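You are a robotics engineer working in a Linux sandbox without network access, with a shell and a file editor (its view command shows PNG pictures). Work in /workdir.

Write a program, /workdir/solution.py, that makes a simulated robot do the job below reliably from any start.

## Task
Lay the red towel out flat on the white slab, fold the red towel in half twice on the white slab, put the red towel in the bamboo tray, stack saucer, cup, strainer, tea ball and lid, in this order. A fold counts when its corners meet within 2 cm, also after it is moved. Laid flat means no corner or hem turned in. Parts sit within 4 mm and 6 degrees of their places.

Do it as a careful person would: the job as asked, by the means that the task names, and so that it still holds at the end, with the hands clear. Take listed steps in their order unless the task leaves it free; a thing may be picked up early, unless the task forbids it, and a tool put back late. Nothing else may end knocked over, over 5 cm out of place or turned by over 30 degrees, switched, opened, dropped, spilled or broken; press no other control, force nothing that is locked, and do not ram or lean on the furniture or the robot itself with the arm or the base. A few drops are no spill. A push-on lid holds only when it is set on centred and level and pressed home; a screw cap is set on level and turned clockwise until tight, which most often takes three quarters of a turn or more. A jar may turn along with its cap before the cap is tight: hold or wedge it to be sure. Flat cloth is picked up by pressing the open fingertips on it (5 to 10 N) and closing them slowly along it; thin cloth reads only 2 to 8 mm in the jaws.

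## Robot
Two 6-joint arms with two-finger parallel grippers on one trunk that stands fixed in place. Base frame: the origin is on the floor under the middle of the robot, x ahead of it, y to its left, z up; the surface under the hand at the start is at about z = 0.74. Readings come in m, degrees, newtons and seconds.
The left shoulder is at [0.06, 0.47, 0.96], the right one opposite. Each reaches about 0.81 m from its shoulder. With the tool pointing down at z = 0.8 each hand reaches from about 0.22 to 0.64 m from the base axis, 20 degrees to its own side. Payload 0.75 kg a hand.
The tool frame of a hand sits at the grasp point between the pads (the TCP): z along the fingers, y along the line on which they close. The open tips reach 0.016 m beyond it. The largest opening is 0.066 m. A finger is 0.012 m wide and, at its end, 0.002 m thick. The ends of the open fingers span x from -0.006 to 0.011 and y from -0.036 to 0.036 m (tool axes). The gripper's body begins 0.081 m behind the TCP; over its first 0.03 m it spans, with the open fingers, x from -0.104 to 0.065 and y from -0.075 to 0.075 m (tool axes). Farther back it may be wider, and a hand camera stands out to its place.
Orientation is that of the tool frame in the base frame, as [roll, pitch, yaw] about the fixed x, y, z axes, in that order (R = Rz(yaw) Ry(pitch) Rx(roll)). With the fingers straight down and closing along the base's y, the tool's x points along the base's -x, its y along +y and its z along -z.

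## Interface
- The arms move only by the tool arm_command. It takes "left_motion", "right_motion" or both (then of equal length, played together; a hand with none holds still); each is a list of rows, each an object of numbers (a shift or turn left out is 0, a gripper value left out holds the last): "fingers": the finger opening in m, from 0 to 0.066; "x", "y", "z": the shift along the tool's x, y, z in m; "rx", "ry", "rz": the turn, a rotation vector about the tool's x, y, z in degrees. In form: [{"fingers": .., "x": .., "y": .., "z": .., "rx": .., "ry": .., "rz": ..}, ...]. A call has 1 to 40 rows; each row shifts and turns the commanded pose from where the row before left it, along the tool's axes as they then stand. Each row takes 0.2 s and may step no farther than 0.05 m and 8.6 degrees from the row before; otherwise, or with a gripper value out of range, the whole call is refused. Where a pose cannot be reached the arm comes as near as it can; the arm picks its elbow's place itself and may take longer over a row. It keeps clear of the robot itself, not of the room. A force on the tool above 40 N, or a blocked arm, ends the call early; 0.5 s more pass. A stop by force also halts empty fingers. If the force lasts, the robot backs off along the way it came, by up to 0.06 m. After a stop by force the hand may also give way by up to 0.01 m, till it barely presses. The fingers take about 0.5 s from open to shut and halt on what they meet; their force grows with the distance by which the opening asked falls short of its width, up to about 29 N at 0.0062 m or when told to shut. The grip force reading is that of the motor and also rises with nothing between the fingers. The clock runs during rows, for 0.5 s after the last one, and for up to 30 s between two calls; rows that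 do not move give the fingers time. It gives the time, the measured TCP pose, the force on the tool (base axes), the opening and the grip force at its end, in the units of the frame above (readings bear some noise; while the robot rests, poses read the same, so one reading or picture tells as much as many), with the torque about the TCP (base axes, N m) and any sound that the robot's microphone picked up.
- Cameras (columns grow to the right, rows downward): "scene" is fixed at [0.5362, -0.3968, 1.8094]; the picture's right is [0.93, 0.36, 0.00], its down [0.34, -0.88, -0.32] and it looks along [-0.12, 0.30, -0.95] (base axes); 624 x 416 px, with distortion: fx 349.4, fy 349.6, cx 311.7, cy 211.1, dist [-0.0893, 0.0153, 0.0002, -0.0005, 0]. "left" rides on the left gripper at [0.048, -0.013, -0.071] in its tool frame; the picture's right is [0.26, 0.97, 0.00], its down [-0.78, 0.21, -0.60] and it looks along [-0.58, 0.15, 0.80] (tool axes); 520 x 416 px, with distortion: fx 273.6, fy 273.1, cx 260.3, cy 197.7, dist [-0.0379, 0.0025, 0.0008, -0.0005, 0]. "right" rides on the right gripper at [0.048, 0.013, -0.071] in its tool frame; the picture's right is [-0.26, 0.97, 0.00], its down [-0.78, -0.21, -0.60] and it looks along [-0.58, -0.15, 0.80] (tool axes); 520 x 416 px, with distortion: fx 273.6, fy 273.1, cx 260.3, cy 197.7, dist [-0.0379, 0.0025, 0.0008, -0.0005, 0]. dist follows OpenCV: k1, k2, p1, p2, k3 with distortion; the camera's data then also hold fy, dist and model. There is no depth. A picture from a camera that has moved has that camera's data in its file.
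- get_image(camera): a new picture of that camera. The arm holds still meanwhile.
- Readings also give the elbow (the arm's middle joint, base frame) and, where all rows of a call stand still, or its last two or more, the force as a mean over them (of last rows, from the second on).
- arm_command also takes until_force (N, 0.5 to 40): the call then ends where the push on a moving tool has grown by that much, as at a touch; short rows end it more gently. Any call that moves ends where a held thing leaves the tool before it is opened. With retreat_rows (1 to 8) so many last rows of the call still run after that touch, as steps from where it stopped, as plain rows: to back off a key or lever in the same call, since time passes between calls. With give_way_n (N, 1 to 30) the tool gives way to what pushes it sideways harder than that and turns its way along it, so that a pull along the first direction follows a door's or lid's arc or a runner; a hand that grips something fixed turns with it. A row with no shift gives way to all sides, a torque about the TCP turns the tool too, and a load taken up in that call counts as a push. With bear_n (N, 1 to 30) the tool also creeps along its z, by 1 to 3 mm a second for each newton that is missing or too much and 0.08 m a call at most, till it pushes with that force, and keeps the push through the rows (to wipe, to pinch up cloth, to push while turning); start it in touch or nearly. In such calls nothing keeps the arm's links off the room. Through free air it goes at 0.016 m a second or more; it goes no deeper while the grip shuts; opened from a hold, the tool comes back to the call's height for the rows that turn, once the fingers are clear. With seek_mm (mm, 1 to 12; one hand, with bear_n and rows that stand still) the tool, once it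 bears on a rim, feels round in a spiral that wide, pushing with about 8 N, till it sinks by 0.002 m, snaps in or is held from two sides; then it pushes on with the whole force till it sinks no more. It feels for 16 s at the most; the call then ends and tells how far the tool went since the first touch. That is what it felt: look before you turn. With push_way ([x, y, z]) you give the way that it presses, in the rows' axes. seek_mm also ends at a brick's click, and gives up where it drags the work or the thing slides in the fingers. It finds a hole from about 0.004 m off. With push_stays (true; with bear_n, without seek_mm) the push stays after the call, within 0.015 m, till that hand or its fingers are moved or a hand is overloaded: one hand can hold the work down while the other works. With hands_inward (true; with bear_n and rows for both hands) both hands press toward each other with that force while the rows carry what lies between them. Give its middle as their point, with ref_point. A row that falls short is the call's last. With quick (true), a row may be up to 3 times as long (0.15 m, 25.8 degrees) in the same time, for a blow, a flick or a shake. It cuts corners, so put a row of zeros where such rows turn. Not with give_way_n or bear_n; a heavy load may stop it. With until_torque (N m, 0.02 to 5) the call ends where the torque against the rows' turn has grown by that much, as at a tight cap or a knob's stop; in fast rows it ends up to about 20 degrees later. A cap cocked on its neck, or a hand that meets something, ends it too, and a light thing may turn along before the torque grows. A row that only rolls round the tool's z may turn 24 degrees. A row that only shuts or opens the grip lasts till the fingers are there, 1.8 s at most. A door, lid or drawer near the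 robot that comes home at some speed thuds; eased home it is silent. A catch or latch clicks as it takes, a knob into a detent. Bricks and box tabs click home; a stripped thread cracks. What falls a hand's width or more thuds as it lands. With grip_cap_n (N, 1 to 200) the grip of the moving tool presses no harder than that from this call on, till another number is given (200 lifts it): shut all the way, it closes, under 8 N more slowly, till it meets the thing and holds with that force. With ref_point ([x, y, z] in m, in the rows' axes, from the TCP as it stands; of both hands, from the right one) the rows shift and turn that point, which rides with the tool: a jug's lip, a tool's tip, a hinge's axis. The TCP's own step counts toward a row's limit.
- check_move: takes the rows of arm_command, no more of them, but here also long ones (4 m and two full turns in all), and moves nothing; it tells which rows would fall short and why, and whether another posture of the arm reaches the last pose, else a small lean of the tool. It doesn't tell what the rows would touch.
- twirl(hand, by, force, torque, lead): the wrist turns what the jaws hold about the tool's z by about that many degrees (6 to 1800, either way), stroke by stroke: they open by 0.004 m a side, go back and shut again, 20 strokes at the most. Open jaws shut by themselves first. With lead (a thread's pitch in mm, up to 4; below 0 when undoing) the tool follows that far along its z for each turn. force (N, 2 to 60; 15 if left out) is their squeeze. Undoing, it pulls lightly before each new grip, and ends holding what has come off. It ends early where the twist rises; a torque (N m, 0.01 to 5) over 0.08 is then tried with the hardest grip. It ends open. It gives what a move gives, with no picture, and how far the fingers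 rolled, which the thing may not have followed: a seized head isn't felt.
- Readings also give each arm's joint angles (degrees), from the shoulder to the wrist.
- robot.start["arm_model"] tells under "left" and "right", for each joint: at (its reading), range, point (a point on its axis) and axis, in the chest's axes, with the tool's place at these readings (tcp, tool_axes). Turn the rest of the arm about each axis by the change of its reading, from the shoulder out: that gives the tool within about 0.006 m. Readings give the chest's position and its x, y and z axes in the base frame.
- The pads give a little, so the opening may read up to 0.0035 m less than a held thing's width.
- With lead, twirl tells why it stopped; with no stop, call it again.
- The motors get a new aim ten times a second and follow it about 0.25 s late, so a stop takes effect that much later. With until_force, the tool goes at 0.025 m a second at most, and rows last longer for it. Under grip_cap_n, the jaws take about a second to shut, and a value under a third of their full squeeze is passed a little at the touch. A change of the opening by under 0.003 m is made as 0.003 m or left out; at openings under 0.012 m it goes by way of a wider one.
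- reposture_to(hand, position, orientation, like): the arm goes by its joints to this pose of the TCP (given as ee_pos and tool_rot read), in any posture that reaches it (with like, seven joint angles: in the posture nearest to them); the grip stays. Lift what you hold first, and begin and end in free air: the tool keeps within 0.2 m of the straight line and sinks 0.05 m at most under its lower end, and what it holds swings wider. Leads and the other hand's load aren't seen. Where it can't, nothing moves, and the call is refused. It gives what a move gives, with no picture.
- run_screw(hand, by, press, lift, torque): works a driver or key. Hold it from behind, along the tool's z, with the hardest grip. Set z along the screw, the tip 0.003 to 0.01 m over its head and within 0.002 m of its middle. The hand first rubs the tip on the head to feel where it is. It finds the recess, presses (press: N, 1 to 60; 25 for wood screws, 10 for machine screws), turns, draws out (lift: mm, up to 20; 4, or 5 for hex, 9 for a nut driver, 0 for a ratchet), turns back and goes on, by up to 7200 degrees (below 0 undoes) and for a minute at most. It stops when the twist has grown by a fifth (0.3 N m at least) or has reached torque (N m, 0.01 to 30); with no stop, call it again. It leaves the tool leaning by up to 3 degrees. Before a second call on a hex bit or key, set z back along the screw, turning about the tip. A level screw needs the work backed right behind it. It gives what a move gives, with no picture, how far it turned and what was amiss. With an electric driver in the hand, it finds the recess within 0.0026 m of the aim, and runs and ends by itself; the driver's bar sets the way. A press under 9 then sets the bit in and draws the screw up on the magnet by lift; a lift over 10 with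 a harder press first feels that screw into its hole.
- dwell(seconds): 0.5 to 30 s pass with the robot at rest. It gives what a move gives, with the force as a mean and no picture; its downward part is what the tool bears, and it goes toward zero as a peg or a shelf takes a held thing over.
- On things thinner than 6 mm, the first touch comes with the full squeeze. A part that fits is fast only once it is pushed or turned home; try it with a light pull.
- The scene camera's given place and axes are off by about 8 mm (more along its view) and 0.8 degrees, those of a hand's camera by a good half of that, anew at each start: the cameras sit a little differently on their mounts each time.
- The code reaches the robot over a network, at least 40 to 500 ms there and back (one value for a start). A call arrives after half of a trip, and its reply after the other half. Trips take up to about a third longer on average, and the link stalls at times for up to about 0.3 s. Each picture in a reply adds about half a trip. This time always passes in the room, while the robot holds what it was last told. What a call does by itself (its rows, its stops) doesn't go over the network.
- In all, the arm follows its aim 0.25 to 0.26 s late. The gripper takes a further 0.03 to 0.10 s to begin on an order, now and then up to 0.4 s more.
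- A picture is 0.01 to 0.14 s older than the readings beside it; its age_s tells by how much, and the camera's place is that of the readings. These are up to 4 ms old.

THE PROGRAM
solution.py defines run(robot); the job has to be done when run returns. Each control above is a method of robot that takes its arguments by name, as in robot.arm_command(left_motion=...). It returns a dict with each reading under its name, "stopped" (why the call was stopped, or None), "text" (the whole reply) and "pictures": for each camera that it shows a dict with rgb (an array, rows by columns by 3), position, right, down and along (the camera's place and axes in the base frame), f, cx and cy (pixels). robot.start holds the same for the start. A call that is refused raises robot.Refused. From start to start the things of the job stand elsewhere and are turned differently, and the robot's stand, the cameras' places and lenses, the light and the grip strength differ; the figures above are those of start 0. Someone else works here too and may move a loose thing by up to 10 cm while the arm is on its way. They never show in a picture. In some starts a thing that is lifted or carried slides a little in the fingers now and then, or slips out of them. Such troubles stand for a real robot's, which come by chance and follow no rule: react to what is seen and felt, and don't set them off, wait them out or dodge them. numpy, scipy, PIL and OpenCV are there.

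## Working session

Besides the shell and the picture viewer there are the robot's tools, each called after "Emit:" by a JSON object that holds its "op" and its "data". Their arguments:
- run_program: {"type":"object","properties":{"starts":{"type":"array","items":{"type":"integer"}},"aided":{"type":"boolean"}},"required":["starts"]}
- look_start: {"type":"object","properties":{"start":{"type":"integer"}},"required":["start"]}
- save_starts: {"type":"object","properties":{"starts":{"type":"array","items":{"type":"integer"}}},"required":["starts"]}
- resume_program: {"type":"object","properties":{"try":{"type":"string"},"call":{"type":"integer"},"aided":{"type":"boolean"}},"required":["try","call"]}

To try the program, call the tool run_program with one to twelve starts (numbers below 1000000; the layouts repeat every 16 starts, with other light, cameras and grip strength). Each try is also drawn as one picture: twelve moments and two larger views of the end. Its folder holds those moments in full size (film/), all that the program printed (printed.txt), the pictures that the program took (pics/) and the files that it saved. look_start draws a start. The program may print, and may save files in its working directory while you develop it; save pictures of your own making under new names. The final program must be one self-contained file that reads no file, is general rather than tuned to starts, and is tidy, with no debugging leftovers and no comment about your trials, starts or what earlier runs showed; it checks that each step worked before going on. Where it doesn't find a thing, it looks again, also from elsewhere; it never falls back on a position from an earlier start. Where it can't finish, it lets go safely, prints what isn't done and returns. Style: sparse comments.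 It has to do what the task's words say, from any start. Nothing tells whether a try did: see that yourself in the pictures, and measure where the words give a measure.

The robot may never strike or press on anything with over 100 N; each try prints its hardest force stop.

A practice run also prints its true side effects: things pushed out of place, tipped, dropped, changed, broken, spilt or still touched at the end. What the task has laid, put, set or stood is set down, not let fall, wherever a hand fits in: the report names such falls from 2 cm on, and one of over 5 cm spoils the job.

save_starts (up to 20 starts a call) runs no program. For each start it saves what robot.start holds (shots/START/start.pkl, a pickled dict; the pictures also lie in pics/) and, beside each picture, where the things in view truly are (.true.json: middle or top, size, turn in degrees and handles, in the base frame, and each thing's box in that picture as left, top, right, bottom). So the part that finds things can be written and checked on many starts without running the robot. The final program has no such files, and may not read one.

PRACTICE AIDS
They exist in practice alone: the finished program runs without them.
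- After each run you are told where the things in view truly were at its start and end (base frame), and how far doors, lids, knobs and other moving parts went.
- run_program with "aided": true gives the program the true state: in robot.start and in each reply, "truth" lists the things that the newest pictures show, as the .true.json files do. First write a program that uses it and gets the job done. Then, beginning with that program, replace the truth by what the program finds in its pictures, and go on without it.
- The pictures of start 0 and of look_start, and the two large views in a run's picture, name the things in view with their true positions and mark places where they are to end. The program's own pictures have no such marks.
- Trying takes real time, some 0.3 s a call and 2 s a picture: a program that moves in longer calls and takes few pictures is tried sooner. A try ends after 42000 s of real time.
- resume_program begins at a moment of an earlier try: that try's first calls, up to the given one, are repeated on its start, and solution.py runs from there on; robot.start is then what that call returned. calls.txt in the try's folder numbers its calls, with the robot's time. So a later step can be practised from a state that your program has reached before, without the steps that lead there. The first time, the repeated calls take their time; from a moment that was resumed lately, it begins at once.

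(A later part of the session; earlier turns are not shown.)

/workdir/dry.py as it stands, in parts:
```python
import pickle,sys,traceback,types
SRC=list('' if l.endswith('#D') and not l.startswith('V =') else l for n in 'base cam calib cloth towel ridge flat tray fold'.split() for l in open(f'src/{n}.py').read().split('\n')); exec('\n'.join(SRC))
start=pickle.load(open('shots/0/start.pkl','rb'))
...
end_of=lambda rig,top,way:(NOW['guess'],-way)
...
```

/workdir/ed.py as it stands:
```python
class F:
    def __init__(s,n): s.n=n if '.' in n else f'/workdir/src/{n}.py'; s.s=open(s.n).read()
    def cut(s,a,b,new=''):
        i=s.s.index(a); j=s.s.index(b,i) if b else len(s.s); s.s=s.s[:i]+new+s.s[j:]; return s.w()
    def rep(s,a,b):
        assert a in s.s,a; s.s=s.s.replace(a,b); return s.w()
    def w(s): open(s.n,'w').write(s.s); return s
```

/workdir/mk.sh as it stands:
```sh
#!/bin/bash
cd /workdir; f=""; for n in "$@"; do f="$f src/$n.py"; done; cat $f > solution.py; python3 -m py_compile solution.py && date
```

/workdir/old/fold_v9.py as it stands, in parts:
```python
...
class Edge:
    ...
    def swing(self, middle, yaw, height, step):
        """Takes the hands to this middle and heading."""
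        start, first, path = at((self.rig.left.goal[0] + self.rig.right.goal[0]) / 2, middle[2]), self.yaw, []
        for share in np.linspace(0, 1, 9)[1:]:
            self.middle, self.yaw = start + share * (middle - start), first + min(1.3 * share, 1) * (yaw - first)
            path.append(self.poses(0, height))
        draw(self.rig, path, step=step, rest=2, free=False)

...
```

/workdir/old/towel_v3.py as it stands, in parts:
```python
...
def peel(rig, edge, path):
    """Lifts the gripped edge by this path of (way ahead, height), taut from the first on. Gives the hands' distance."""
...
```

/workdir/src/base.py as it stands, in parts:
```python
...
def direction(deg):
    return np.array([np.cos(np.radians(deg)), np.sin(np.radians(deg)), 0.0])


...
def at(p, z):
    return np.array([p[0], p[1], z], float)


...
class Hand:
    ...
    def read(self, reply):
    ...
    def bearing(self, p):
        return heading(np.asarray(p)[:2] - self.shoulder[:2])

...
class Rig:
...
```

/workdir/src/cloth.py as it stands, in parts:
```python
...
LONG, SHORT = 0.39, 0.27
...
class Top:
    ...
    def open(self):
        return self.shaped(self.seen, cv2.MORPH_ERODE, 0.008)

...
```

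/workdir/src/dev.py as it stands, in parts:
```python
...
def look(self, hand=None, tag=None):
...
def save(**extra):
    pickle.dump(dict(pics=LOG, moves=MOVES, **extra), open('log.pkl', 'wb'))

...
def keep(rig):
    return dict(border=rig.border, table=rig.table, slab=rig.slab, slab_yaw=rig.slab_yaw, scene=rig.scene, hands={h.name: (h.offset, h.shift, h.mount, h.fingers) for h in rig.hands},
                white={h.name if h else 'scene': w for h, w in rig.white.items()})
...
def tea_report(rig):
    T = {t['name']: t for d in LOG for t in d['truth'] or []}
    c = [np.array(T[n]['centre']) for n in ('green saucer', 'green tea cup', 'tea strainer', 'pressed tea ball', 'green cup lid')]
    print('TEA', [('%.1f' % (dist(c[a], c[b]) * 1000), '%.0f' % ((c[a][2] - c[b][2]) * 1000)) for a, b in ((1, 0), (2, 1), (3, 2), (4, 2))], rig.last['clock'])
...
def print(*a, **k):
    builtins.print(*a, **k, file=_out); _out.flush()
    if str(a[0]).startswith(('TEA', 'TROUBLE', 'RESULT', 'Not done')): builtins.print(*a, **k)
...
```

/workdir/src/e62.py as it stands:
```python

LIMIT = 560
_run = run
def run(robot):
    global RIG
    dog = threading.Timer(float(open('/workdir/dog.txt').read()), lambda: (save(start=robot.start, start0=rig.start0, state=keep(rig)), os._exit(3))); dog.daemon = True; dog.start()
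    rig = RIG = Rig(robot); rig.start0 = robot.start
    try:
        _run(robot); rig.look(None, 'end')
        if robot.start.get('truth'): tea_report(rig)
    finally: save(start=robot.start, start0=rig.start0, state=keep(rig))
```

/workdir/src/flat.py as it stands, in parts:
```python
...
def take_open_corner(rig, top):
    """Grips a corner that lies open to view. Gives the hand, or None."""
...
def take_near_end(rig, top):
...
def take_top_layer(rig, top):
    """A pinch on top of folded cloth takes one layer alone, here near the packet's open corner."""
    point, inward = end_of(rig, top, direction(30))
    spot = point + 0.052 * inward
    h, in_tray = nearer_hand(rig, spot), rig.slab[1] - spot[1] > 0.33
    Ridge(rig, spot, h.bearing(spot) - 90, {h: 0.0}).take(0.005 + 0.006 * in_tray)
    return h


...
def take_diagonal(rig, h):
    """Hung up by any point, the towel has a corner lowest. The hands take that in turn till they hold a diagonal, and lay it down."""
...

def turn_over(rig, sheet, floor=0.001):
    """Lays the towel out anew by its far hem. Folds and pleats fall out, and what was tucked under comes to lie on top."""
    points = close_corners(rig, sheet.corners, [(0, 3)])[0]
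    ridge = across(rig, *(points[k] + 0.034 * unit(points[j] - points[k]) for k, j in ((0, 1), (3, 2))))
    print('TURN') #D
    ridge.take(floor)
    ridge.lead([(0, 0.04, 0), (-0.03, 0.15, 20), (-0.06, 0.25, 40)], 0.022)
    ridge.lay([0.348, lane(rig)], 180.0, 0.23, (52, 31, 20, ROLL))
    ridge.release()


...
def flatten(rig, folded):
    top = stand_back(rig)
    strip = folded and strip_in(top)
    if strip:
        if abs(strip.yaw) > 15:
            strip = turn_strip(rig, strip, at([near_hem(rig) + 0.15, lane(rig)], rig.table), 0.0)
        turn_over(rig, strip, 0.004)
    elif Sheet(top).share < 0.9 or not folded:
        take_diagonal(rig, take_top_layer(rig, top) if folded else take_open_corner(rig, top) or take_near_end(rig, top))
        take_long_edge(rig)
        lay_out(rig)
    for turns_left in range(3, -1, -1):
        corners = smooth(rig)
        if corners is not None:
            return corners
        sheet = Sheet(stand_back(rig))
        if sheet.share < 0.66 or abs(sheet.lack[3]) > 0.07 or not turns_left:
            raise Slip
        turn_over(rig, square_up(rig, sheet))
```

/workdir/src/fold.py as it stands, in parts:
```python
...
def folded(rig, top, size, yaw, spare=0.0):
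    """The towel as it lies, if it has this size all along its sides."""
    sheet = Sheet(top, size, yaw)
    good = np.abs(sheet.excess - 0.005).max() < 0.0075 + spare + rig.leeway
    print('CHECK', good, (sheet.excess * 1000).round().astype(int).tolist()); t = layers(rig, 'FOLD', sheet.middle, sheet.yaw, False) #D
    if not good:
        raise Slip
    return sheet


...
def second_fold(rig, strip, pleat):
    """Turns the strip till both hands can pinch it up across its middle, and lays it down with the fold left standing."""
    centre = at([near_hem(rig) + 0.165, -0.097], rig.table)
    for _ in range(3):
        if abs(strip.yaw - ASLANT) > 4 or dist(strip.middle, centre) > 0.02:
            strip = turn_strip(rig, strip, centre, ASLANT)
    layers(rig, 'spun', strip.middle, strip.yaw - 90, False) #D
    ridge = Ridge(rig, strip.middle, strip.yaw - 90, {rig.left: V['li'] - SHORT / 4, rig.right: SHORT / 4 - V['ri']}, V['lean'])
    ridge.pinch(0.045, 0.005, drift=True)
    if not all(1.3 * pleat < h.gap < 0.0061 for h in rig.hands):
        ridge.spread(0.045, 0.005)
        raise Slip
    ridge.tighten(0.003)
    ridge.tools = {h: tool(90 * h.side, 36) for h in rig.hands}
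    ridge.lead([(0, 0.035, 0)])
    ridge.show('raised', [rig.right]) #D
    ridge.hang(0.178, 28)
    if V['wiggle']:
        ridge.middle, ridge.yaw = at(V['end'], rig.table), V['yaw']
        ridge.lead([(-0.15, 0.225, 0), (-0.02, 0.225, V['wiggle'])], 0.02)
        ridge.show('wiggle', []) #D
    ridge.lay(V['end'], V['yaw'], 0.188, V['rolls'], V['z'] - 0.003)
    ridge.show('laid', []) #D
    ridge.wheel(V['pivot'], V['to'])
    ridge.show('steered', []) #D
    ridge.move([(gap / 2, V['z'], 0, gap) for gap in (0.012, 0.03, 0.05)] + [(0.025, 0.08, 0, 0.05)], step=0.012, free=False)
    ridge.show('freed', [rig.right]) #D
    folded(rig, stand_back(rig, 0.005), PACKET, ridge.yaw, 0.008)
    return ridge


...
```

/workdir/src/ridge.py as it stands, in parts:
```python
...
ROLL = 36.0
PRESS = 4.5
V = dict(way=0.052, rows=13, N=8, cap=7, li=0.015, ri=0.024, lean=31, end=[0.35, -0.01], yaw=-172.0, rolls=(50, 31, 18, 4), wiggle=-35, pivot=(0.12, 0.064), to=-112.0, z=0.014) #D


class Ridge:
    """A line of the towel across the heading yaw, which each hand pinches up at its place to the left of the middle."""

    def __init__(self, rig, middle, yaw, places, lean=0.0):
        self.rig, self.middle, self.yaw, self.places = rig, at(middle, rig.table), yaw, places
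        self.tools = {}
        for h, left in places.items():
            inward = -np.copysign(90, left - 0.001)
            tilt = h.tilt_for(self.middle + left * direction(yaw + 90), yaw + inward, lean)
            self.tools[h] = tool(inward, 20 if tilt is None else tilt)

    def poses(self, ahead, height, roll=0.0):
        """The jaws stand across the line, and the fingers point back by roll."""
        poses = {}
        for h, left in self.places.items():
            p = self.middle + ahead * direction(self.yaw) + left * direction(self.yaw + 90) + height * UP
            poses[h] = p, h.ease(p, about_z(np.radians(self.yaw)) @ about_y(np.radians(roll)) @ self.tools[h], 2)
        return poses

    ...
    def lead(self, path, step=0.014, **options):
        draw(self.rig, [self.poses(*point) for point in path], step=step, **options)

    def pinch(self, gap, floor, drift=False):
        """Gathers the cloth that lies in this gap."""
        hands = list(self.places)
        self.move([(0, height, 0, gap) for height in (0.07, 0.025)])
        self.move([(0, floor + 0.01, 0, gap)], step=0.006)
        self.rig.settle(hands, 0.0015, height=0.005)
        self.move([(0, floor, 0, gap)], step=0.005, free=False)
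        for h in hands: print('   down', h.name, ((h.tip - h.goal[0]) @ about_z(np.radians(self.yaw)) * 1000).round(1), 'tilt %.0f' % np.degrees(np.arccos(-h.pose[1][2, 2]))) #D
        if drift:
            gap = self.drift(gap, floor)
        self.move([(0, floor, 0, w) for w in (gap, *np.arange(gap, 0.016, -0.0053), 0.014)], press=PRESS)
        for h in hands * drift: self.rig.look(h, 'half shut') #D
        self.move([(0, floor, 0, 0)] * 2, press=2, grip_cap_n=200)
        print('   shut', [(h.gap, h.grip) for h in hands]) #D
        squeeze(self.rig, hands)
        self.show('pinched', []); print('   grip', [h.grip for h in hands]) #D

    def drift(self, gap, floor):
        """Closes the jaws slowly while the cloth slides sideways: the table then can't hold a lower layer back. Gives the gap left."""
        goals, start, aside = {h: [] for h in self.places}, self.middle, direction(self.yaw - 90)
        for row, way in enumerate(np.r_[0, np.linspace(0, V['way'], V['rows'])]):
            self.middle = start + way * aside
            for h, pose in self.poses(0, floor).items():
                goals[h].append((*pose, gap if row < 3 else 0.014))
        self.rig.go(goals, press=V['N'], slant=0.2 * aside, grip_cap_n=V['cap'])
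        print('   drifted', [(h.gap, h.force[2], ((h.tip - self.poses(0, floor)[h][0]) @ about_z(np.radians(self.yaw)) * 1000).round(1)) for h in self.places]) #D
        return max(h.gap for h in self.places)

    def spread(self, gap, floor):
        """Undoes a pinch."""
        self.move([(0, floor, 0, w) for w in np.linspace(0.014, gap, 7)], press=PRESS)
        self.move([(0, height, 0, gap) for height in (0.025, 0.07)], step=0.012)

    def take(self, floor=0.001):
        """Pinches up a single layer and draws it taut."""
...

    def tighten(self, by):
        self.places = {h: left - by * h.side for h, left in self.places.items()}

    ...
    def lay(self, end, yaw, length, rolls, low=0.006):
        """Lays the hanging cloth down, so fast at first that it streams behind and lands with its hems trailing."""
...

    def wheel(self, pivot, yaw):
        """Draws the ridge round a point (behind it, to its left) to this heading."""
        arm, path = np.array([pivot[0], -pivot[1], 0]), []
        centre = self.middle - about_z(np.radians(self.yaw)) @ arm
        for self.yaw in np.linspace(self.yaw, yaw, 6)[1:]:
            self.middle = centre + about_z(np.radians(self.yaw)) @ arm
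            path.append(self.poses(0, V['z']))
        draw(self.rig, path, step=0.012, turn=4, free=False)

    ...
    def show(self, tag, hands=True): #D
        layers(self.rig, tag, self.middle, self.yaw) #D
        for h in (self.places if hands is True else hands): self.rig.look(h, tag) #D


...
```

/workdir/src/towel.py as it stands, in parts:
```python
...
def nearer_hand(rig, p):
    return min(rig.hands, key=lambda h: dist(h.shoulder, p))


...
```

```bash
cd /workdir && python3 - <<'EOF'
from ed import F
r=F('ridge')
r.cut("V = dict(","\n\n\nclass Ridge","").rep("PRESS = 4.5\n\n\n\n","PRESS = 4.5\n\n\n")
r.rep("def pinch(self, gap, floor, drift=False):","def pinch(self, gap, floor, press=PRESS, drift=False):")
r.rep("0.014)], press=PRESS)\n        for h in hands * drift","0.014)], press=press)\n        for h in hands * drift")
r.rep("press=2, grip_cap_n=200","press=min(press, 2), grip_cap_n=200")
r.rep("np.linspace(0, V['way'], V['rows'])","np.linspace(0, 0.052, 13)").rep("press=V['N'], slant=0.2 * aside, grip_cap_n=V['cap']","press=8, slant=0.2 * aside, grip_cap_n=7")
r.rep("def wheel(self, pivot, yaw):","def wheel(self, pivot, yaw, height):").rep("self.poses(0, V['z'])","self.poses(0, height)")
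r.rep("def spread(self, gap, floor):","def spread(self, gap, floor, press=PRESS):").rep("np.linspace(0.014, gap, 7)], press=PRESS)","np.linspace(0.014, gap, 7)], press=press)")
r.rep('''    def tighten(self, by):''','''    def peel(self, floor):
        """Pinches up the top layer of folded cloth: under a light touch the lower ones stay. True if that worked."""
        for _ in range(4):
            self.pinch(0.047, floor, 1.0)
            gaps = [h.gap for h in self.places]
            if 0.0007 < min(gaps) and max(gaps) < 0.0028:
                return True
            self.spread(0.047, floor, 2.0)
            floor += 0.0015 * (max(gaps) >= 0.0028) - 0.0025 * (min(gaps) <= 0.0007)
            self.tighten(-0.017 * (max(gaps) >= 0.0028))
        return False

    def tighten(self, by):''')
f=F('fold')
f.rep("{rig.left: V['li'] - SHORT / 4, rig.right: SHORT / 4 - V['ri']}, V['lean'])","{rig.left: 0.015 - SHORT / 4, rig.right: SHORT / 4 - 0.024}, 32)")
f.cut("    if V['wiggle']:","    ridge.show('laid'","""    ridge.middle, ridge.yaw = at([0.35, min(-0.01, rig.border - 0.2)], rig.table), -172.0
    ridge.lead([(-0.15, 0.225, 0), (-0.02, 0.225, -35)], 0.02)      # bent to and fro, the layers hang close together
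    ridge.lay(ridge.middle, ridge.yaw, 0.188, (50, 31, 18, 4), 0.011)
""")
f.rep("ridge.wheel(V['pivot'], V['to'])","ridge.wheel((0.12, 0.064), -112.0, 0.014)").rep("V['z']","0.014")
f.rep("np.abs(sheet.excess - 0.005)","np.abs(sheet.excess - [[0.003], [0.0065]])")
f.s+="    if rig.last['clock'] < 520: raise Slip #D\n"; f.w()
t=F('flat')
t.rep('''    """A pinch on top of folded cloth takes one layer alone, here near the packet's open corner."""
    point, inward = end_of(rig, top, direction(30))
    spot = point + 0.052 * inward
    h, in_tray = nearer_hand(rig, spot), rig.slab[1] - spot[1] > 0.33
    Ridge(rig, spot, h.bearing(spot) - 90, {h: 0.0}).take(0.005 + 0.006 * in_tray)
    return h
''','''    """Grips the top layer near the packet's open corner. Gives the hand, or None."""
    point, inward = end_of(rig, top, direction(30))
    spot = point + 0.056 * inward
    h, in_tray = nearer_hand(rig, spot), rig.slab[1] - spot[1] > 0.33
    return h if Ridge(rig, spot, h.bearing(spot) - 90, {h: 0.0}).peel(0.004 + 0.006 * in_tray) else None
''')
t.rep("def turn_over(rig, sheet, floor=0.001):","def turn_over(rig, sheet, folded=False):")
t.rep("    ridge.take(floor)\n","""    if folded:
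        ridge.tighten(-0.017)
        if not ridge.peel(0.002):
            raise Slip
    else:
        ridge.take()
""")
t.rep("turn_over(rig, strip, 0.004)","turn_over(rig, strip, True)")
t.rep("take_diagonal(rig, take_top_layer(rig, top) if folded else take_open_corner(rig, top) or take_near_end(rig, top))",
      "take_diagonal(rig, folded and take_top_layer(rig, top) or take_open_corner(rig, top) or take_near_end(rig, top))")
F('dry.py').rep(" and not l.startswith('V =')","")
open('src/e62.py','w').write('''
LIMIT, HARD, TEA = 800, 1000, 0
class Stop(BaseException): pass
_sb = stand_back
def stand_back(rig, *a):
    if rig.last['clock'] > HARD and not a: raise Stop
    return _sb(rig, *a)
_stack = stack
def stack(rig):
    if rig.last['clock'] < TEA or CUP.home is not None: _stack(rig)
_run = run
def run(robot):
    global RIG
    dog = threading.Timer(float(open('/workdir/dog.txt').read()), lambda: (save(start=robot.start, start0=rig.start0, state=keep(rig)), os._exit(3))); dog.daemon = True; dog.start()
    rig = RIG = Rig(robot); rig.start0 = robot.start
    try:
        _run(robot); rig.look(None, 'end')
        if robot.start.get('truth') and LID.placed: tea_report(rig)
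    except Stop: print('STOP')
    finally: save(start=robot.start, start0=rig.start0, state=keep(rig))
''')
EOF
python3 dry.py 2>&1 | sed 's/.*turn [0-9]* //' | grep -v "turn release\|unfold release" | cut -c1-200 | head -8; grep -n "V\[" src/fold.py src/ridge.py; sed -i 's/TEA = 800, 1000, 0/TEA = 800, 980, 720/' src/e62.py; ./mk.sh base cam calib cloth dev towel ridge flat tray fold parts tea main e62; sed -n 40,200p src/parts.py
```

```text
== 0.448 -0.02 0.24
unfold                                                                                                                     ~~~~~~~~~^^^^^^^^^^^^^^^^^^^^^^^^^^^^^^^^^^^^^^^^^^^^^^^^^^^^^^^^^^^^^^^^^^^^
  File "<string>", line 1366, in turn_over
Slip

                                                                              apart -38 joint 12.3 stand 41 low 129 tilt 36
  unfold pinch/move if self.rig.go({h: [(*self.poses(*point[:3])              apart -38 joint 7.9 stand 197 low 74 tilt 0
  unfold spread/move if self.rig.go({h: [(*self.poses(*point[:3])             apart -38 joint 7.9 stand 197 low 74 tilt 0
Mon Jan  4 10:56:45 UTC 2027
        r = np.hypot(*np.mgrid[-32:33, -32:33]) * top.step
        kernel = ((r >= inner) & (r <= outer)).astype(np.float32)
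        total, area = (cv2.filter2D((m * top.seen).astype(np.float32), -1, kernel / kernel.sum(), borderType=cv2.BORDER_CONSTANT) for m in (image, 1))
        return np.maximum(total, 0) / np.maximum(area, 0.2)

    rgb = cv2.GaussianBlur(top.rgb, (0, 0), 0.6)
    green, light = np.clip(greenness(rgb) / 0.1, 0, 1), rgb.max(2)
    grey = np.clip((0.25 - np.ptp(rgb, axis=2) / (light + 0.05)) / 0.1, 0, 1)
    slopes = [cv2.Sobel(np.log(rgb + 0.1), -1, *k) for k in ((1, 0), (0, 1))]
    edge = np.clip(np.sqrt(np.sum(np.square(slopes), (0, 3))) / 1.2, 0, 1)
    r = part.radius
    if part is CUP:
        score = mean(green, 0.027, 0.031) * mean((1 - green) * np.clip(light / 0.4, 0, 1), 0, 0.024)
    elif part is STRAINER:
        score = mean(grey, 0, r - 0.002) * mean(edge, r - 0.002, r + 0.002) * (1 - 0.8 * mean(edge, r + 0.007, r + 0.012)) * mean(edge, 0.012, 0.025) ** 0.5
    elif part is BALL:
        brown = np.clip(((rgb[..., 0] - rgb[..., 2]) / (light + 0.05) - 0.12) / 0.12, 0, 1) * (1 - green)
        score = mean(brown, 0, r - 0.002) * mean(edge, r - 0.002, r + 0.002) ** 0.5 * (1 - mean(np.clip(light / 0.8, 0, 1), r + 0.003, r + 0.012)) \
            * (1 - 0.7 * mean(brown, r + 0.003, r + 0.012))
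    else:
        score = mean(green, 0, r - 0.002) - mean(green, r + 0.003, r + 0.01)
    return score, mean(1, 0, r) * cv2.blur(top.seen.astype(np.float32), (int(2 * r / top.step),) * 2) ** 2


def spot(views, part, centre, feet, taken=(), half=0.3):
    """The likeliest place of this part's foot, clear of the taken (place, radius), and its score."""
    best = (None, 0.0)
    for z in feet:
        tops = [Top(v, at(centre, z + part.rings[0, 1]), half, 0.002) for v in views]
        scores, weights = np.array([likeness(top, part) for top in tops]).swapaxes(0, 1)
        score = (scores * weights).sum(0) / (weights.sum(0) + 0.1)
        places = tops[0].places(np.stack(np.meshgrid(*[np.arange(len(score))] * 2), -1))
        for p, r in taken:
            score[np.linalg.norm(places[..., :2] - p[:2], axis=2) < 0.8 * (r + part.radius)] = 0
        if score.max() > best[1]:
            best = (at(places.reshape(-1, 3)[score.argmax()], z), float(score.max()))
    return best


def upright(axis):
    """The least turn that takes z to axis."""
    normal = np.cross(UP, axis)
    return turned(unit(normal) * np.arctan2(np.linalg.norm(normal), axis[2]))


def ring_pixels(view, part, foot, axis, wider=0.0):
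    """Where the rings show, for one foot or many."""
    toward = view.p - np.reshape(foot, (-1, 3)).mean(0)
    if part is BALL:
        return view.pixels((foot + part.rings[0, 1] * UP)[..., None, :] + (part.rings[0, 0] + wider) * ROUND @ upright(unit(toward - part.rings[0, 1] * UP)).T)
    out = ROUND @ upright(axis).T
    points = [(r + wider) * out + (z - thick * (out @ toward > r))[:, None] * axis for r, z, thick, _ in part.rings]
    return view.pixels(foot[..., None, :] + np.concatenate(points))


def fit_rings(views, part, foot, axis=UP, reach=0.012, rise=0.003, lean=1.0):
    """Foot and axis for which the rings lie on edges, and the share of them that does (nan if they are out of sight).

    reach, rise and lean (degrees) tell how far off the first guess may be."""
    kinds = np.repeat(part.rings[:, 3], 60)

    def pose(z):
        return foot + z[:3] * [reach, reach, rise], turned(upright(axis) @ [*z[3:] * np.radians(lean), 0]) @ axis

    def strength(image, pixels, normals):
        step = sample(image, pixels - normals) - sample(image, pixels + normals)
        return np.where(kinds, np.maximum(2 * kinds * step[..., 3], 0), np.linalg.norm(step[..., :3], axis=-1))

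    def normals_at(view, z):
        pixels = ring_pixels(view, part, *pose(z))
        along = (np.roll(pixels.reshape(-1, 60, 2), 1, 1) - np.roll(pixels.reshape(-1, 60, 2), -1, 1)).reshape(-1, 2)
        normals = along[:, ::-1] * [1, -1] / (np.linalg.norm(along, axis=1)[:, None] + 1e-9)
        return pixels, normals * np.sign(np.sum(normals * (ring_pixels(view, part, *pose(z), 0.001) - pixels), 1))[:, None]

    def shown(view, pixels):
        return view.within(pixels, 3) & (sample(view.clear, pixels) > 0)

    images = []
    for view in views:
        rgb = cv2.GaussianBlur(view.rgb.astype(np.float32), (0, 0), 1.2) / view.white
        images.append(np.dstack([np.log(rgb + 0.1), greenness(rgb)]))
    pixel = min(np.linalg.norm(foot + part.height * UP - v.p) / v.f for v in views)
    steps = np.linspace(-1, 1, 2 * int(reach / pixel / 2) + 3)
    grid = np.array([(x, y, 0) for x in steps for y in steps])
    votes = np.zeros(len(grid))
    for view, image in zip(views, images):
        pixels = ring_pixels(view, part, foot + grid * reach, axis)
        votes += (np.sqrt(np.minimum(strength(image, pixels, 2 * normals_at(view, np.zeros(5))[1]), 0.8)) * shown(view, pixels)).sum(1)
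    z = np.r_[grid[votes.argmax()], 0, 0]
    for gate in (8, 5, 4) if part is BALL else (8, 5, 3, 2):
        found = []
        for view, image in zip(views, images):
            pixels, normals = normals_at(view, z)
            offsets = np.arange(-gate, gate + 0.1, 0.5)
            profile = strength(image, pixels + offsets[:, None, None] * normals, normals)
            k = np.clip(np.argmax(profile * (1 - 0.4 * (offsets[:, None] / gate) ** 2), 0), 1, len(offsets) - 2)
            before, peak, after = (profile[k + d, np.arange(len(k))] for d in (-1, 0, 1))
            shift = np.clip(0.5 * (before - after) / np.minimum(before - 2 * peak + after, -1e-6), -2, 2)
            edges = pixels + (offsets[k] + 0.5 * shift)[:, None] * normals
            seen = shown(view, pixels + gate * normals) & shown(view, pixels - gate * normals)
            found.append((view, edges, normals, seen, seen & (peak > 0.05) & (np.abs(shift) < 2)))

        def misses(z):
            return np.concatenate([np.sum((ring_pixels(view, part, *pose(z)) - edges) * normals, 1)[keep] for view, edges, normals, _, keep in found])

        if sum(f[3][:60].sum() for f in found) < 12:
            return foot, axis, np.nan
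        if not any(f[4].any() for f in found):
            return foot, axis, 0.0
        z = robust_fit(misses, z, max(gate / 3, 1.0), 3)
    on = [keep & (np.abs(np.sum((ring_pixels(view, part, *pose(z)) - edges) * normals, 1)) < 0.65 * gate) for view, edges, normals, _, keep in found]
    seen = np.sum([f[3] for f in found], 0).reshape(-1, 60).sum(1)
    weights = np.array([3, 1])[:len(seen)]
    return *pose(z), float(np.sum(on, 0).reshape(-1, 60).sum(1) @ weights / (seen @ weights))


def measure(views, part, guess, levels, reach=0.012):
    """Foot, axis and support of a part near guess: level at one of these heights, the likeliest first, or leaning on something."""
    fits = [(*fit[:2], fit[2] - 0.04 * (k > 0)) for k, z in enumerate(levels) for fit in [fit_rings(views, part, at(guess, z), UP, reach, 0.0004, 0.4)]]
    if part is not BALL and not part.placed and not any(fit[2] > (0.85 if part is LID else 0.7) for fit in fits):
        axes = [UP] + [turned(0.3 * direction(a)) @ UP for a in range(0, 360, 60)]
        fits += [(*fit[:2], fit[2] - 0.1) for axis in axes for fit in [fit_rings(views, part, guess + 0.003 * UP, axis, reach, 0.005, 8.0)]]
    return max(fits, key=lambda fit: np.nan_to_num(fit[2]))


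def on_board(view, foot):
    top = Top(view, foot, 0.035, 0.002)
    r, _, b = np.moveaxis(top.rgb, -1, 0)
    ring = foot + np.concatenate([0.022 * ROUND, 0.03 * ROUND])
    return top.value((r < 0.6) & (r - b < 0.2 * r + 0.01) & top.seen, ring).sum() > 0.4 * top.value(top.seen, ring).sum()


def ball_in(view, floor):
    """The tea ball's foot on the strainer's floor, or None."""
    top = Top(view, floor + BALL.rings[0, 1] * UP, 0.025, 0.0005)
    r, _, b = np.moveaxis(cv2.GaussianBlur(top.rgb, (0, 0), 1.5), -1, 0)
    brown = (r - b) / (r + 0.05)
    if top.value(brown, floor + 0.003 * ROUND).mean() < 0.065:
        return None
    spots = floor + np.concatenate([k * ROUND for k in np.arange(0, 0.008, 0.0005)])
    inner, outer = (top.value(brown, spots[:, None] + k * ROUND) for k in (0.012, 0.0145))
    return spots[np.argmax(np.sqrt(np.maximum(inner - outer, 0)).mean(1))]
```

```bash
cd /workdir && python3 - <<'EOF'
from ed import F
F('ridge').rep("for _ in range(4):\n            self.pinch(0.047, floor, 1.0)","for _ in range(3):\n            self.pinch(0.047, floor, 1.0)").rep("self.tighten(-0.017 *","self.tighten(-0.012 *")
F('flat').rep("ridge.tighten(-0.017)","ridge.tighten(-0.015)")
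EOF
python3 dry.py 2>&1 | sed 's/.*turn [0-9]* //' | grep -v "turn release\|unfold release" | cut -c1-200 | head -8; ./mk.sh base cam calib cloth dev towel ridge flat tray fold parts tea main e62
```

```text
== 0.448 -0.02 0.24
unfold                                                                                                                     ~~~~~~~~~^^^^^^^^^^^^^^^^^^^^^^^^^^^^^^^^^^^^^^^^^^^^^^^^^^^^^^^^^^^^^^^^^^^^
  File "<string>", line 1366, in turn_over
Slip

== 0.448 0.03 0.145
unfold                                                                                                                     ~~~~~~~~~^^^^^^^^^^^^^^^^^^^^^^^^^^^^^^^^^^^^^^^^^^^^^^^^^^^^^^^^^^^^^^^^^^^^
  File "<string>", line 1366, in turn_over
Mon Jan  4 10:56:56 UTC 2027
```

Emit:
{"op": "run_program", "data": {"starts": [67,68,69,70,72,73,74,75,76,77,78,79], "aided": true}}

```text
start 67: the program ran to its end; ended at 985 s after 476 calls; force stops 0; side effects: none; picture: runs/172_start67/film.png
truly, at the start (base frame, m): red towel middle [0.507, 0.098, 0.762], its own corners [[0.529, 0.206, 0.741], [0.463, 0.086, 0.741], [0.537, -0.018, 0.741], [0.594, 0.16, 0.741]], 22% lying open; white slab top [0.448, -0.02, 0.74], turned -90.0 degrees; towel tray top [0.44, -0.411, 0.746], turned -95.0 degrees; green saucer middle [0.344, 0.3, 0.757], turned -163.0 degrees; green tea cup middle [0.472, 0.353, 0.783], turned -87.0 degrees; tea strainer middle [0.499, 0.272, 0.771], turned 15.0 degrees; pressed tea ball middle [0.591, 0.264, 0.762], turned -89.0 degrees; green cup lid middle [0.711, 0.282, 0.756], turned -15.0 degrees; tea board middle [0.476, 0.307, 0.747], turned -87.0 degrees
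truly, at the end (base frame, m): red towel middle [0.391, -0.071, 0.744], its own corners [[0.501, -0.027, 0.747], [0.478, -0.014, 0.741], [0.477, -0.001, 0.743], [0.485, 0.002, 0.743]], 29% lying open; white slab top [0.448, -0.02, 0.74], turned -90.0 degrees; towel tray top [0.446, -0.415, 0.746], turned -98.0 degrees; green saucer middle [0.344, 0.3, 0.757], turned -163.0 degrees; green tea cup middle [0.472, 0.353, 0.783], turned -87.0 degrees; tea strainer middle [0.499, 0.272, 0.771], turned 15.0 degrees; pressed tea ball middle [0.591, 0.264, 0.762], turned -89.0 degrees; green cup lid middle [0.711, 0.282, 0.756], turned -15.0 degrees; bamboo tray middle [0.446, -0.415, 0.751], turned -98.0 degrees; tea board middle [0.476, 0.307, 0.747], turned -87.0 degrees
Not done: folding the towel into the tray (it did not come out neatly folded).
RESULT t=982 pairs 27 9 cross 33 13 all 36 [[18, 389, 7], [-6, 400, 1], [-8, 413, 3], [0, 416, 3]]

start 68: the program ran to its end; ended at 844 s after 441 calls; force stops 0; side effects: none; picture: runs/172_start68/film.png
truly, at the start (base frame, m): red towel middle [0.569, 0.129, 0.764], its own corners [[0.626, 0.22, 0.741], [0.519, 0.126, 0.741], [0.514, 0.022, 0.741], [0.688, 0.154, 0.741]], 22% lying open; white slab top [0.448, 0.03, 0.74], turned -90.0 degrees; towel tray top [0.438, -0.257, 0.746], turned -76.0 degrees; green saucer middle [0.302, 0.361, 0.757], turned 94.0 degrees; green tea cup middle [0.408, 0.405, 0.783], turned -88.0 degrees; tea strainer middle [0.439, 0.311, 0.771], turned -88.0 degrees; pressed tea ball middle [0.526, 0.315, 0.762], turned -89.0 degrees; green cup lid middle [0.678, 0.369, 0.756], turned -109.0 degrees; tea board middle [0.412, 0.358, 0.747], turned -88.0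 degrees; bamboo tray middle [0.438, -0.257, 0.751], turned -76.0 degrees
truly, at the end (base frame, m): red towel middle [0.416, -0.264, 0.75], its own corners [[0.312, -0.222, 0.747], [0.316, -0.218, 0.765], [0.308, -0.225, 0.754], [0.312, -0.222, 0.753]], 27% lying open; white slab top [0.448, 0.03, 0.74], turned -90.0 degrees; towel tray top [0.439, -0.264, 0.746], turned -77.0 degrees; green saucer middle [0.302, 0.361, 0.757], turned 94.0 degrees; green tea cup middle [0.408, 0.405, 0.783], turned -88.0 degrees; tea strainer middle [0.439, 0.311, 0.771], turned -88.0 degrees; pressed tea ball middle [0.526, 0.315, 0.762], turned -89.0 degrees; green cup lid middle [0.678, 0.369, 0.756], turned -109.0 degrees; tea board middle [0.412, 0.358, 0.747], turned -88.0 degrees; bamboo tray middle [0.439, -0.264, 0.751], turned -77.0 degrees
RESULT t=840 pairs 19 5 cross 6 15 all 19 [[-115, 68, 7], [-110, 71, 25], [-120, 66, 14], [-115, 68, 13]]

start 69: the program ran to its end; ended at 752 s after 439 calls; force stops 0; side effects: none; picture: runs/172_start69/film.png
truly, at the start (base frame, m): red towel middle [0.585, 0.047, 0.761], its own corners [[0.565, 0.155, 0.741], [0.541, 0.019, 0.742], [0.63, -0.052, 0.741], [0.652, 0.103, 0.741]], 20% lying open; white slab top [0.498, -0.02, 0.74], turned -90.0 degrees; towel tray top [0.433, -0.326, 0.746], turned -94.0 degrees; green saucer middle [0.365, 0.244, 0.757], turned 48.0 degrees; green tea cup middle [0.52, 0.365, 0.783], turned -104.0 degrees; tea strainer middle [0.504, 0.241, 0.771], turned 36.0 degrees; pressed tea ball middle [0.596, 0.276, 0.762], turned -91.0 degrees; green cup lid middle [0.645, 0.346, 0.763], turned -104.0 degrees; tea board middle [0.484, 0.323, 0.747], turned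 -90.0 degrees; bamboo tray middle [0.433, -0.326, 0.751], turned -94.0 degrees
truly, at the end (base frame, m): red towel middle [0.42, -0.336, 0.75], its own corners [[0.331, -0.267, 0.75], [0.334, -0.268, 0.747], [0.324, -0.27, 0.748], [0.326, -0.27, 0.75]], 26% lying open; white slab top [0.498, -0.02, 0.74], turned -90.0 degrees; towel tray top [0.435, -0.33, 0.746], turned -96.0 degrees; green saucer middle [0.365, 0.244, 0.757], turned 48.0 degrees; green tea cup middle [0.366, 0.245, 0.788], turned -128.0 degrees; green cup lid middle [0.366, 0.245, 0.833], turned -130.0 degrees; bamboo tray middle [0.435, -0.33, 0.751], turned -96.0 degrees; tea board middle [0.484, 0.323, 0.747], turned -90.0 degrees
RESULT t=567 pairs 4 3 cross 6 10 all 10 [[-110, 53, 10], [-107, 52, 7], [-117, 50, 8], [-115, 50, 10]]
TEA [('1.4', '31'), ('0.0', '14'), ('2.2', '-7'), ('0.0', '31')] 752.2

start 70: the program ran to its end; ended at 982 s after 484 calls; force stops 0; side effects: towel tray was pushed out of place; picture: runs/172_start70/film.png
truly, at the start (base frame, m): red towel middle [0.565, 0.076, 0.762], its own corners [[0.61, 0.183, 0.741], [0.508, 0.082, 0.742], [0.561, -0.024, 0.741], [0.677, 0.101, 0.749]], 19% lying open; white slab top [0.498, -0.02, 0.74], turned -90.0 degrees; towel tray top [0.459, -0.415, 0.746], turned -82.0 degrees; green saucer middle [0.325, 0.243, 0.757], turned 113.0 degrees; green tea cup middle [0.451, 0.369, 0.783], turned -90.0 degrees; tea strainer middle [0.469, 0.25, 0.771], turned -160.0 degrees; pressed tea ball middle [0.565, 0.274, 0.762], turned -92.0 degrees; green cup lid middle [0.586, 0.393, 0.766], turned -164.0 degrees; tea board middle [0.453, 0.322, 0.747], turned -90.0 degrees
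truly, at the end (base frame, m): red towel middle [0.425, -0.045, 0.742], its own corners [[0.299, 0.161, 0.747], [0.28, -0.231, 0.751], [0.55, -0.249, 0.745], [0.572, 0.141, 0.741]], 99% lying open; white slab top [0.498, -0.02, 0.74], turned -90.0 degrees; towel tray top [0.402, -0.511, 0.746], turned 176.0 degrees; green saucer middle [0.325, 0.243, 0.757], turned 113.0 degrees; green tea cup middle [0.451, 0.369, 0.783], turned -90.0 degrees; tea strainer middle [0.469, 0.25, 0.771], turned -160.0 degrees; pressed tea ball middle [0.565, 0.274, 0.762], turned -92.0 degrees; green cup lid middle [0.586, 0.393, 0.766], turned -164.0 degrees; tea board middle [0.453, 0.322, 0.747], turned -90.0 degrees; bamboo tray middle [0.402, -0.511, 0.751], turned 176.0 degrees

start 72: the program ran to its end; ended at 1013 s after 539 calls; force stops 0; side effects: towel tray was pushed out of place; picture: runs/172_start72/film.png
truly, at the start (base frame, m): red towel middle [0.578, 0.054, 0.761], its own corners [[0.61, 0.162, 0.741], [0.527, 0.043, 0.741], [0.551, -0.066, 0.741], [0.642, 0.111, 0.741]], 19% lying open; white slab top [0.498, -0.07, 0.74], turned -90.0 degrees; towel tray top [0.456, -0.425, 0.746], turned -86.0 degrees; green saucer middle [0.426, 0.22, 0.757], turned -86.0 degrees; green tea cup middle [0.51, 0.302, 0.783], turned -86.0 degrees; tea strainer middle [0.544, 0.209, 0.771], turned -86.0 degrees; pressed tea ball middle [0.631, 0.216, 0.762], turned -87.0 degrees; green cup lid middle [0.612, 0.305, 0.766], turned -86.0 degrees; tea board middle [0.515, 0.255, 0.747], turned -86.0 degrees; bamboo tray middle [0.456, -0.425, 0.751], turned -86.0 degrees
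truly, at the end (base frame, m): red towel middle [0.424, -0.077, 0.743], its own corners [[0.358, -0.28, 0.75], [0.365, 0.081, 0.742], [0.529, 0.131, 0.749], [0.561, -0.258, 0.75]], 80% lying open; white slab top [0.498, -0.07, 0.74], turned -90.0 degrees; towel tray top [0.404, -0.547, 0.746], turned 176.0 degrees; green saucer middle [0.426, 0.22, 0.757], turned -86.0 degrees; green tea cup middle [0.51, 0.302, 0.783], turned -86.0 degrees; tea strainer middle [0.544, 0.209, 0.771], turned -86.0 degrees; pressed tea ball middle [0.631, 0.216, 0.762], turned -87.0 degrees; green cup lid middle [0.612, 0.305, 0.766], turned -86.0 degrees; tea board middle [0.515, 0.255, 0.747], turned -86.0 degrees; bamboo tray middle [0.404, -0.547, 0.751], turned 176.0 degrees

start 73: the program ran to its end; ended at 983 s after 524 calls; force stops 0; side effects: towel tray was pushed out of place; picture: runs/172_start73/film.png
truly, at the start (base frame, m): red towel middle [0.563, 0.052, 0.76], its own corners [[0.603, 0.163, 0.741], [0.512, 0.047, 0.741], [0.54, -0.07, 0.741], [0.663, 0.089, 0.741]], 22% lying open; white slab top [0.448, -0.02, 0.74], turned -90.0 degrees; towel tray top [0.435, -0.298, 0.746], turned -84.0 degrees; green saucer middle [0.303, 0.278, 0.757], turned -137.0 degrees; green tea cup middle [0.668, 0.216, 0.773], turned -141.0 degrees; tea strainer middle [0.464, 0.261, 0.771], turned 169.0 degrees; pressed tea ball middle [0.53, 0.27, 0.762], turned -87.0 degrees; green cup lid middle [0.551, 0.356, 0.766], turned -88.0 degrees; tea board middle [0.415, 0.309, 0.747], turned -86.0 degrees; bamboo tray middle [0.435, -0.298, 0.751], turned -84.0 degrees
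truly, at the end (base frame, m): red towel middle [0.401, -0.034, 0.742], its own corners [[0.297, 0.171, 0.759], [0.249, -0.203, 0.755], [0.51, -0.251, 0.741], [0.554, 0.14, 0.741]], 96% lying open; white slab top [0.448, -0.02, 0.74], turned -90.0 degrees; towel tray top [0.358, -0.519, 0.746], turned 175.0 degrees; green saucer middle [0.303, 0.278, 0.757], turned -137.0 degrees; green tea cup middle [0.668, 0.216, 0.773], turned -141.0 degrees; tea strainer middle [0.464, 0.261, 0.771], turned 169.0 degrees; pressed tea ball middle [0.53, 0.27, 0.762], turned -87.0 degrees; green cup lid middle [0.551, 0.356, 0.766], turned -88.0 degrees; tea board middle [0.415, 0.309, 0.747], turned -86.0 degrees; bamboo tray middle [0.358, -0.519, 0.751], turned 175.0 degrees

start 74: the program ran to its end; ended at 991 s after 567 calls; force stops 0; side effects: none; picture: runs/172_start74/film.png
truly, at the start (base frame, m): red towel middle [0.554, 0.105, 0.76], its own corners [[0.548, 0.225, 0.74], [0.489, 0.09, 0.741], [0.607, 0.009, 0.741], [0.583, 0.228, 0.741]], 27% lying open; white slab top [0.448, -0.02, 0.74], turned -90.0 degrees; towel tray top [0.421, -0.305, 0.746], turned -81.0 degrees; green saucer middle [0.315, 0.262, 0.758], turned -87.0 degrees; green tea cup middle [0.4, 0.342, 0.783], turned -87.0 degrees; tea strainer middle [0.49, 0.325, 0.772], turned -34.0 degrees; pressed tea ball middle [0.52, 0.254, 0.763], turned -97.0 degrees; green cup lid middle [0.747, 0.298, 0.756], turned -51.0 degrees; tea board middle [0.405, 0.295, 0.748], turned -87.0 degrees; bamboo tray middle [0.421, -0.305, 0.751], turned -81.0 degrees
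truly, at the end (base frame, m): red towel middle [0.409, -0.314, 0.75], its own corners [[0.3, -0.27, 0.752], [0.303, -0.275, 0.747], [0.313, -0.255, 0.747], [0.312, -0.265, 0.757]], 27% lying open; white slab top [0.448, -0.02, 0.74], turned -90.0 degrees; towel tray top [0.426, -0.309, 0.746], turned -83.0 degrees; green saucer middle [0.291, 0.252, 0.757], turned -99.0 degrees; green tea cup middle [0.391, 0.313, 0.783], turned -98.0 degrees; tea strainer middle [0.476, 0.278, 0.771], turned -45.0 degrees; pressed tea ball middle [0.487, 0.199, 0.761], turned -126.0 degrees; green cup lid middle [0.747, 0.298, 0.756], turned -51.0 degrees; bamboo tray middle [0.426, -0.309, 0.751], turned -83.0 degrees; tea board middle [0.386, 0.266, 0.747], turned -98.0 degrees
RESULT t=989 pairs 8 14 cross 14 22 all 22 [[-115, 56, 12], [-113, 51, 7], [-100, 69, 7], [-102, 59, 17]]

start 75: the program ran to its end; ended at 887 s after 516 calls; force stops 0; side effects: none; picture: runs/172_start75/film.png
truly, at the start (base frame, m): red towel middle [0.598, 0.093, 0.761], its own corners [[0.636, 0.205, 0.742], [0.543, 0.086, 0.741], [0.574, -0.04, 0.741], [0.655, 0.157, 0.741]], 24% lying open; white slab top [0.498, 0.03, 0.74], turned -90.0 degrees; towel tray top [0.463, -0.335, 0.746], turned -120.0 degrees; green saucer middle [0.381, 0.341, 0.757], turned -93.0 degrees; green tea cup middle [0.542, 0.432, 0.783], turned -154.0 degrees; tea strainer middle [0.497, 0.316, 0.771], turned -93.0 degrees; pressed tea ball middle [0.584, 0.312, 0.762], turned -94.0 degrees; green cup lid middle [0.676, 0.447, 0.756], turned -137.0 degrees; tea board middle [0.474, 0.365, 0.747], turned -93.0 degrees; bamboo tray middle [0.463, -0.335, 0.751], turned -120.0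 degrees
truly, at the end (base frame, m): red towel middle [0.459, -0.32, 0.75], its own corners [[0.413, -0.215, 0.754], [0.413, -0.217, 0.752], [0.417, -0.217, 0.747], [0.416, -0.215, 0.754]], 27% lying open; white slab top [0.498, 0.03, 0.74], turned -90.0 degrees; towel tray top [0.467, -0.338, 0.746], turned -121.0 degrees; green saucer middle [0.38, 0.342, 0.757], turned -92.0 degrees; green tea cup middle [0.381, 0.341, 0.788], turned -171.0 degrees; green cup lid middle [0.379, 0.34, 0.833], turned -161.0 degrees; tea board middle [0.474, 0.365, 0.747], turned -93.0 degrees; bamboo tray middle [0.467, -0.338, 0.751], turned -121.0 degrees
RESULT t=655 pairs 3 7 cross 3 6 all 8 [[-105, 80, 14], [-104, 78, 12], [-101, 80, 7], [-103, 81, 14]]
TEA [('1.4', '31'), ('1.4', '14'), ('3.2', '-7'), ('1.0', '31')] 887.1

start 76: the program ran to its end; ended at 868 s after 422 calls; force stops 0; side effects: none; picture: runs/172_start76/film.png
truly, at the start (base frame, m): red towel middle [0.618, 0.201, 0.761], its own corners [[0.659, 0.314, 0.742], [0.565, 0.208, 0.742], [0.622, 0.094, 0.741], [0.7, 0.2, 0.741]], 23% lying open; white slab top [0.448, 0.08, 0.74], turned -90.0 degrees; towel tray top [0.447, -0.323, 0.746], turned -94.0 degrees; green saucer middle [0.302, 0.358, 0.757], turned 30.0 degrees; green tea cup middle [0.543, 0.446, 0.783], turned 84.0 degrees; tea strainer middle [0.41, 0.458, 0.771], turned 114.0 degrees; pressed tea ball middle [0.546, 0.358, 0.762], turned -81.0 degrees; green cup lid middle [0.697, 0.316, 0.756], turned -29.0 degrees; tea board middle [0.427, 0.386, 0.747], turned -80.0 degrees
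truly, at the end (base frame, m): red towel middle [0.444, -0.324, 0.749], its own corners [[0.363, -0.249, 0.747], [0.365, -0.245, 0.758], [0.359, -0.246, 0.755], [0.358, -0.249, 0.748]], 27% lying open; white slab top [0.448, 0.08, 0.74], turned -90.0 degrees; towel tray top [0.454, -0.328, 0.746], turned -97.0 degrees; green saucer middle [0.302, 0.358, 0.757], turned 30.0 degrees; green tea cup middle [0.305, 0.357, 0.788], turned 60.0 degrees; green cup lid middle [0.303, 0.358, 0.833], turned -23.0 degrees; tea board middle [0.427, 0.386, 0.747], turned -80.0 degrees; bamboo tray middle [0.454, -0.328, 0.751], turned -97.0 degrees
RESULT t=625 pairs 12 8 cross 5 7 all 13 [[-93, 69, 7], [-91, 73, 18], [-97, 72, 15], [-98, 69, 8]]
TEA [('3.2', '31'), ('2.2', '14'), ('3.2', '-7'), ('0.0', '31')] 867.3

start 77: the program ran to its end; ended at 997 s after 494 calls; force stops 0; side effects: towel tray was pushed out of place; picture: runs/172_start77/film.png
truly, at the start (base frame, m): red towel middle [0.619, 0.116, 0.763], its own corners [[0.619, 0.231, 0.741], [0.567, 0.093, 0.742], [0.647, 0.005, 0.741], [0.64, 0.203, 0.741]], 22% lying open; white slab top [0.498, 0.03, 0.74], turned -90.0 degrees; towel tray top [0.5, -0.37, 0.746], turned -73.0 degrees; green saucer middle [0.343, 0.299, 0.757], turned 68.0 degrees; green tea cup middle [0.471, 0.422, 0.783], turned -90.0 degrees; tea strainer middle [0.498, 0.327, 0.771], turned -90.0 degrees; pressed tea ball middle [0.585, 0.327, 0.762], turned -91.0 degrees; green cup lid middle [0.692, 0.299, 0.756], turned 114.0 degrees; tea board middle [0.473, 0.375, 0.747], turned -90.0 degrees; bamboo tray middle [0.5, -0.37, 0.751], turned -73.0 degrees
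truly, at the end (base frame, m): red towel middle [0.43, 0.006, 0.743], its own corners [[0.305, 0.207, 0.75], [0.404, -0.118, 0.742], [0.541, -0.2, 0.742], [0.56, 0.163, 0.741]], 88% lying open; white slab top [0.498, 0.03, 0.74], turned -90.0 degrees; towel tray top [0.401, -0.519, 0.746], turned 176.0 degrees; green saucer middle [0.343, 0.299, 0.757], turned 68.0 degrees; green tea cup middle [0.471, 0.422, 0.783], turned -90.0 degrees; tea strainer middle [0.498, 0.327, 0.771], turned -90.0 degrees; pressed tea ball middle [0.585, 0.327, 0.762], turned -91.0 degrees; green cup lid middle [0.692, 0.299, 0.756], turned 114.0 degrees; tea board middle [0.473, 0.375, 0.747], turned -90.0 degrees

start 78: the program ran to its end; ended at 994 s after 453 calls; force stops 0; side effects: towel tray was pushed out of place; picture: runs/172_start78/film.png
truly, at the start (base frame, m): red towel middle [0.556, 0.089, 0.761], its own corners [[0.548, 0.211, 0.742], [0.506, 0.069, 0.741], [0.584, -0.026, 0.741], [0.62, 0.194, 0.741]], 25% lying open; white slab top [0.448, -0.02, 0.74], turned -90.0 degrees; towel tray top [0.449, -0.399, 0.746], turned -77.0 degrees; green saucer middle [0.31, 0.285, 0.757], turned -88.0 degrees; green tea cup middle [0.424, 0.307, 0.783], turned -13.0 degrees; tea strainer middle [0.705, 0.229, 0.761], turned 41.0 degrees; pressed tea ball middle [0.515, 0.273, 0.762], turned -89.0 degrees; green cup lid middle [0.534, 0.367, 0.766], turned 127.0 degrees; tea board middle [0.401, 0.316, 0.747], turned -88.0 degrees; bamboo tray middle [0.449, -0.399, 0.751], turned -77.0 degrees
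truly, at the end (base frame, m): red towel middle [0.406, -0.031, 0.744], its own corners [[0.554, 0.143, 0.746], [0.491, -0.234, 0.741], [0.334, -0.192, 0.742], [0.286, 0.155, 0.755]], 85% lying open; white slab top [0.448, -0.02, 0.74], turned -90.0 degrees; towel tray top [0.363, -0.527, 0.746], turned 175.0 degrees; green saucer middle [0.31, 0.285, 0.757], turned -88.0 degrees; green tea cup middle [0.424, 0.307, 0.783], turned -13.0 degrees; tea strainer middle [0.705, 0.229, 0.761], turned 41.0 degrees; pressed tea ball middle [0.515, 0.273, 0.762], turned -89.0 degrees; green cup lid middle [0.534, 0.367, 0.766], turned 127.0 degrees; tea board middle [0.401, 0.316, 0.747], turned -88.0 degrees

start 79: the program ran to its end; ended at 726 s after 359 calls; force stops 0; side effects: none; picture: runs/172_start79/film.png
truly, at the start (base frame, m): red towel middle [0.603, 0.145, 0.762], its own corners [[0.613, 0.264, 0.742], [0.553, 0.135, 0.741], [0.634, 0.025, 0.741], [0.643, 0.228, 0.741]], 22% lying open; white slab top [0.498, 0.03, 0.74], turned -90.0 degrees; towel tray top [0.483, -0.364, 0.746], turned -106.0 degrees; green saucer middle [0.391, 0.292, 0.757], turned 84.0 degrees; green tea cup middle [0.355, 0.416, 0.783], turned -65.0 degrees; tea strainer middle [0.501, 0.322, 0.771], turned -92.0 degrees; pressed tea ball middle [0.588, 0.318, 0.762], turned -94.0 degrees; green cup lid middle [0.616, 0.409, 0.766], turned 90.0 degrees; tea board middle [0.478, 0.371, 0.747], turned -92.0 degrees; bamboo tray middle [0.483, -0.364, 0.751], turned -106.0 degrees
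truly, at the end (base frame, m): red towel middle [0.488, -0.377, 0.75], its own corners [[0.414, -0.289, 0.747], [0.412, -0.294, 0.75], [0.421, -0.288, 0.76], [0.425, -0.285, 0.747]], 26% lying open; white slab top [0.498, 0.03, 0.74], turned -90.0 degrees; towel tray top [0.489, -0.369, 0.746], turned -108.0 degrees; green saucer middle [0.391, 0.292, 0.757], turned 84.0 degrees; green tea cup middle [0.355, 0.416, 0.783], turned -65.0 degrees; tea strainer middle [0.501, 0.322, 0.771], turned -92.0 degrees; pressed tea ball middle [0.588, 0.318, 0.762], turned -94.0 degrees; green cup lid middle [0.616, 0.409, 0.766], turned 90.0 degrees; tea board middle [0.478, 0.371, 0.747], turned -92.0 degrees; bamboo tray middle [0.489, -0.369, 0.751], turned -108.0 degrees
RESULT t=722 pairs 6 14 cross 12 15 all 16 [[-89, 53, 7], [-90, 48, 10], [-83, 56, 20], [-80, 60, 7]]
```

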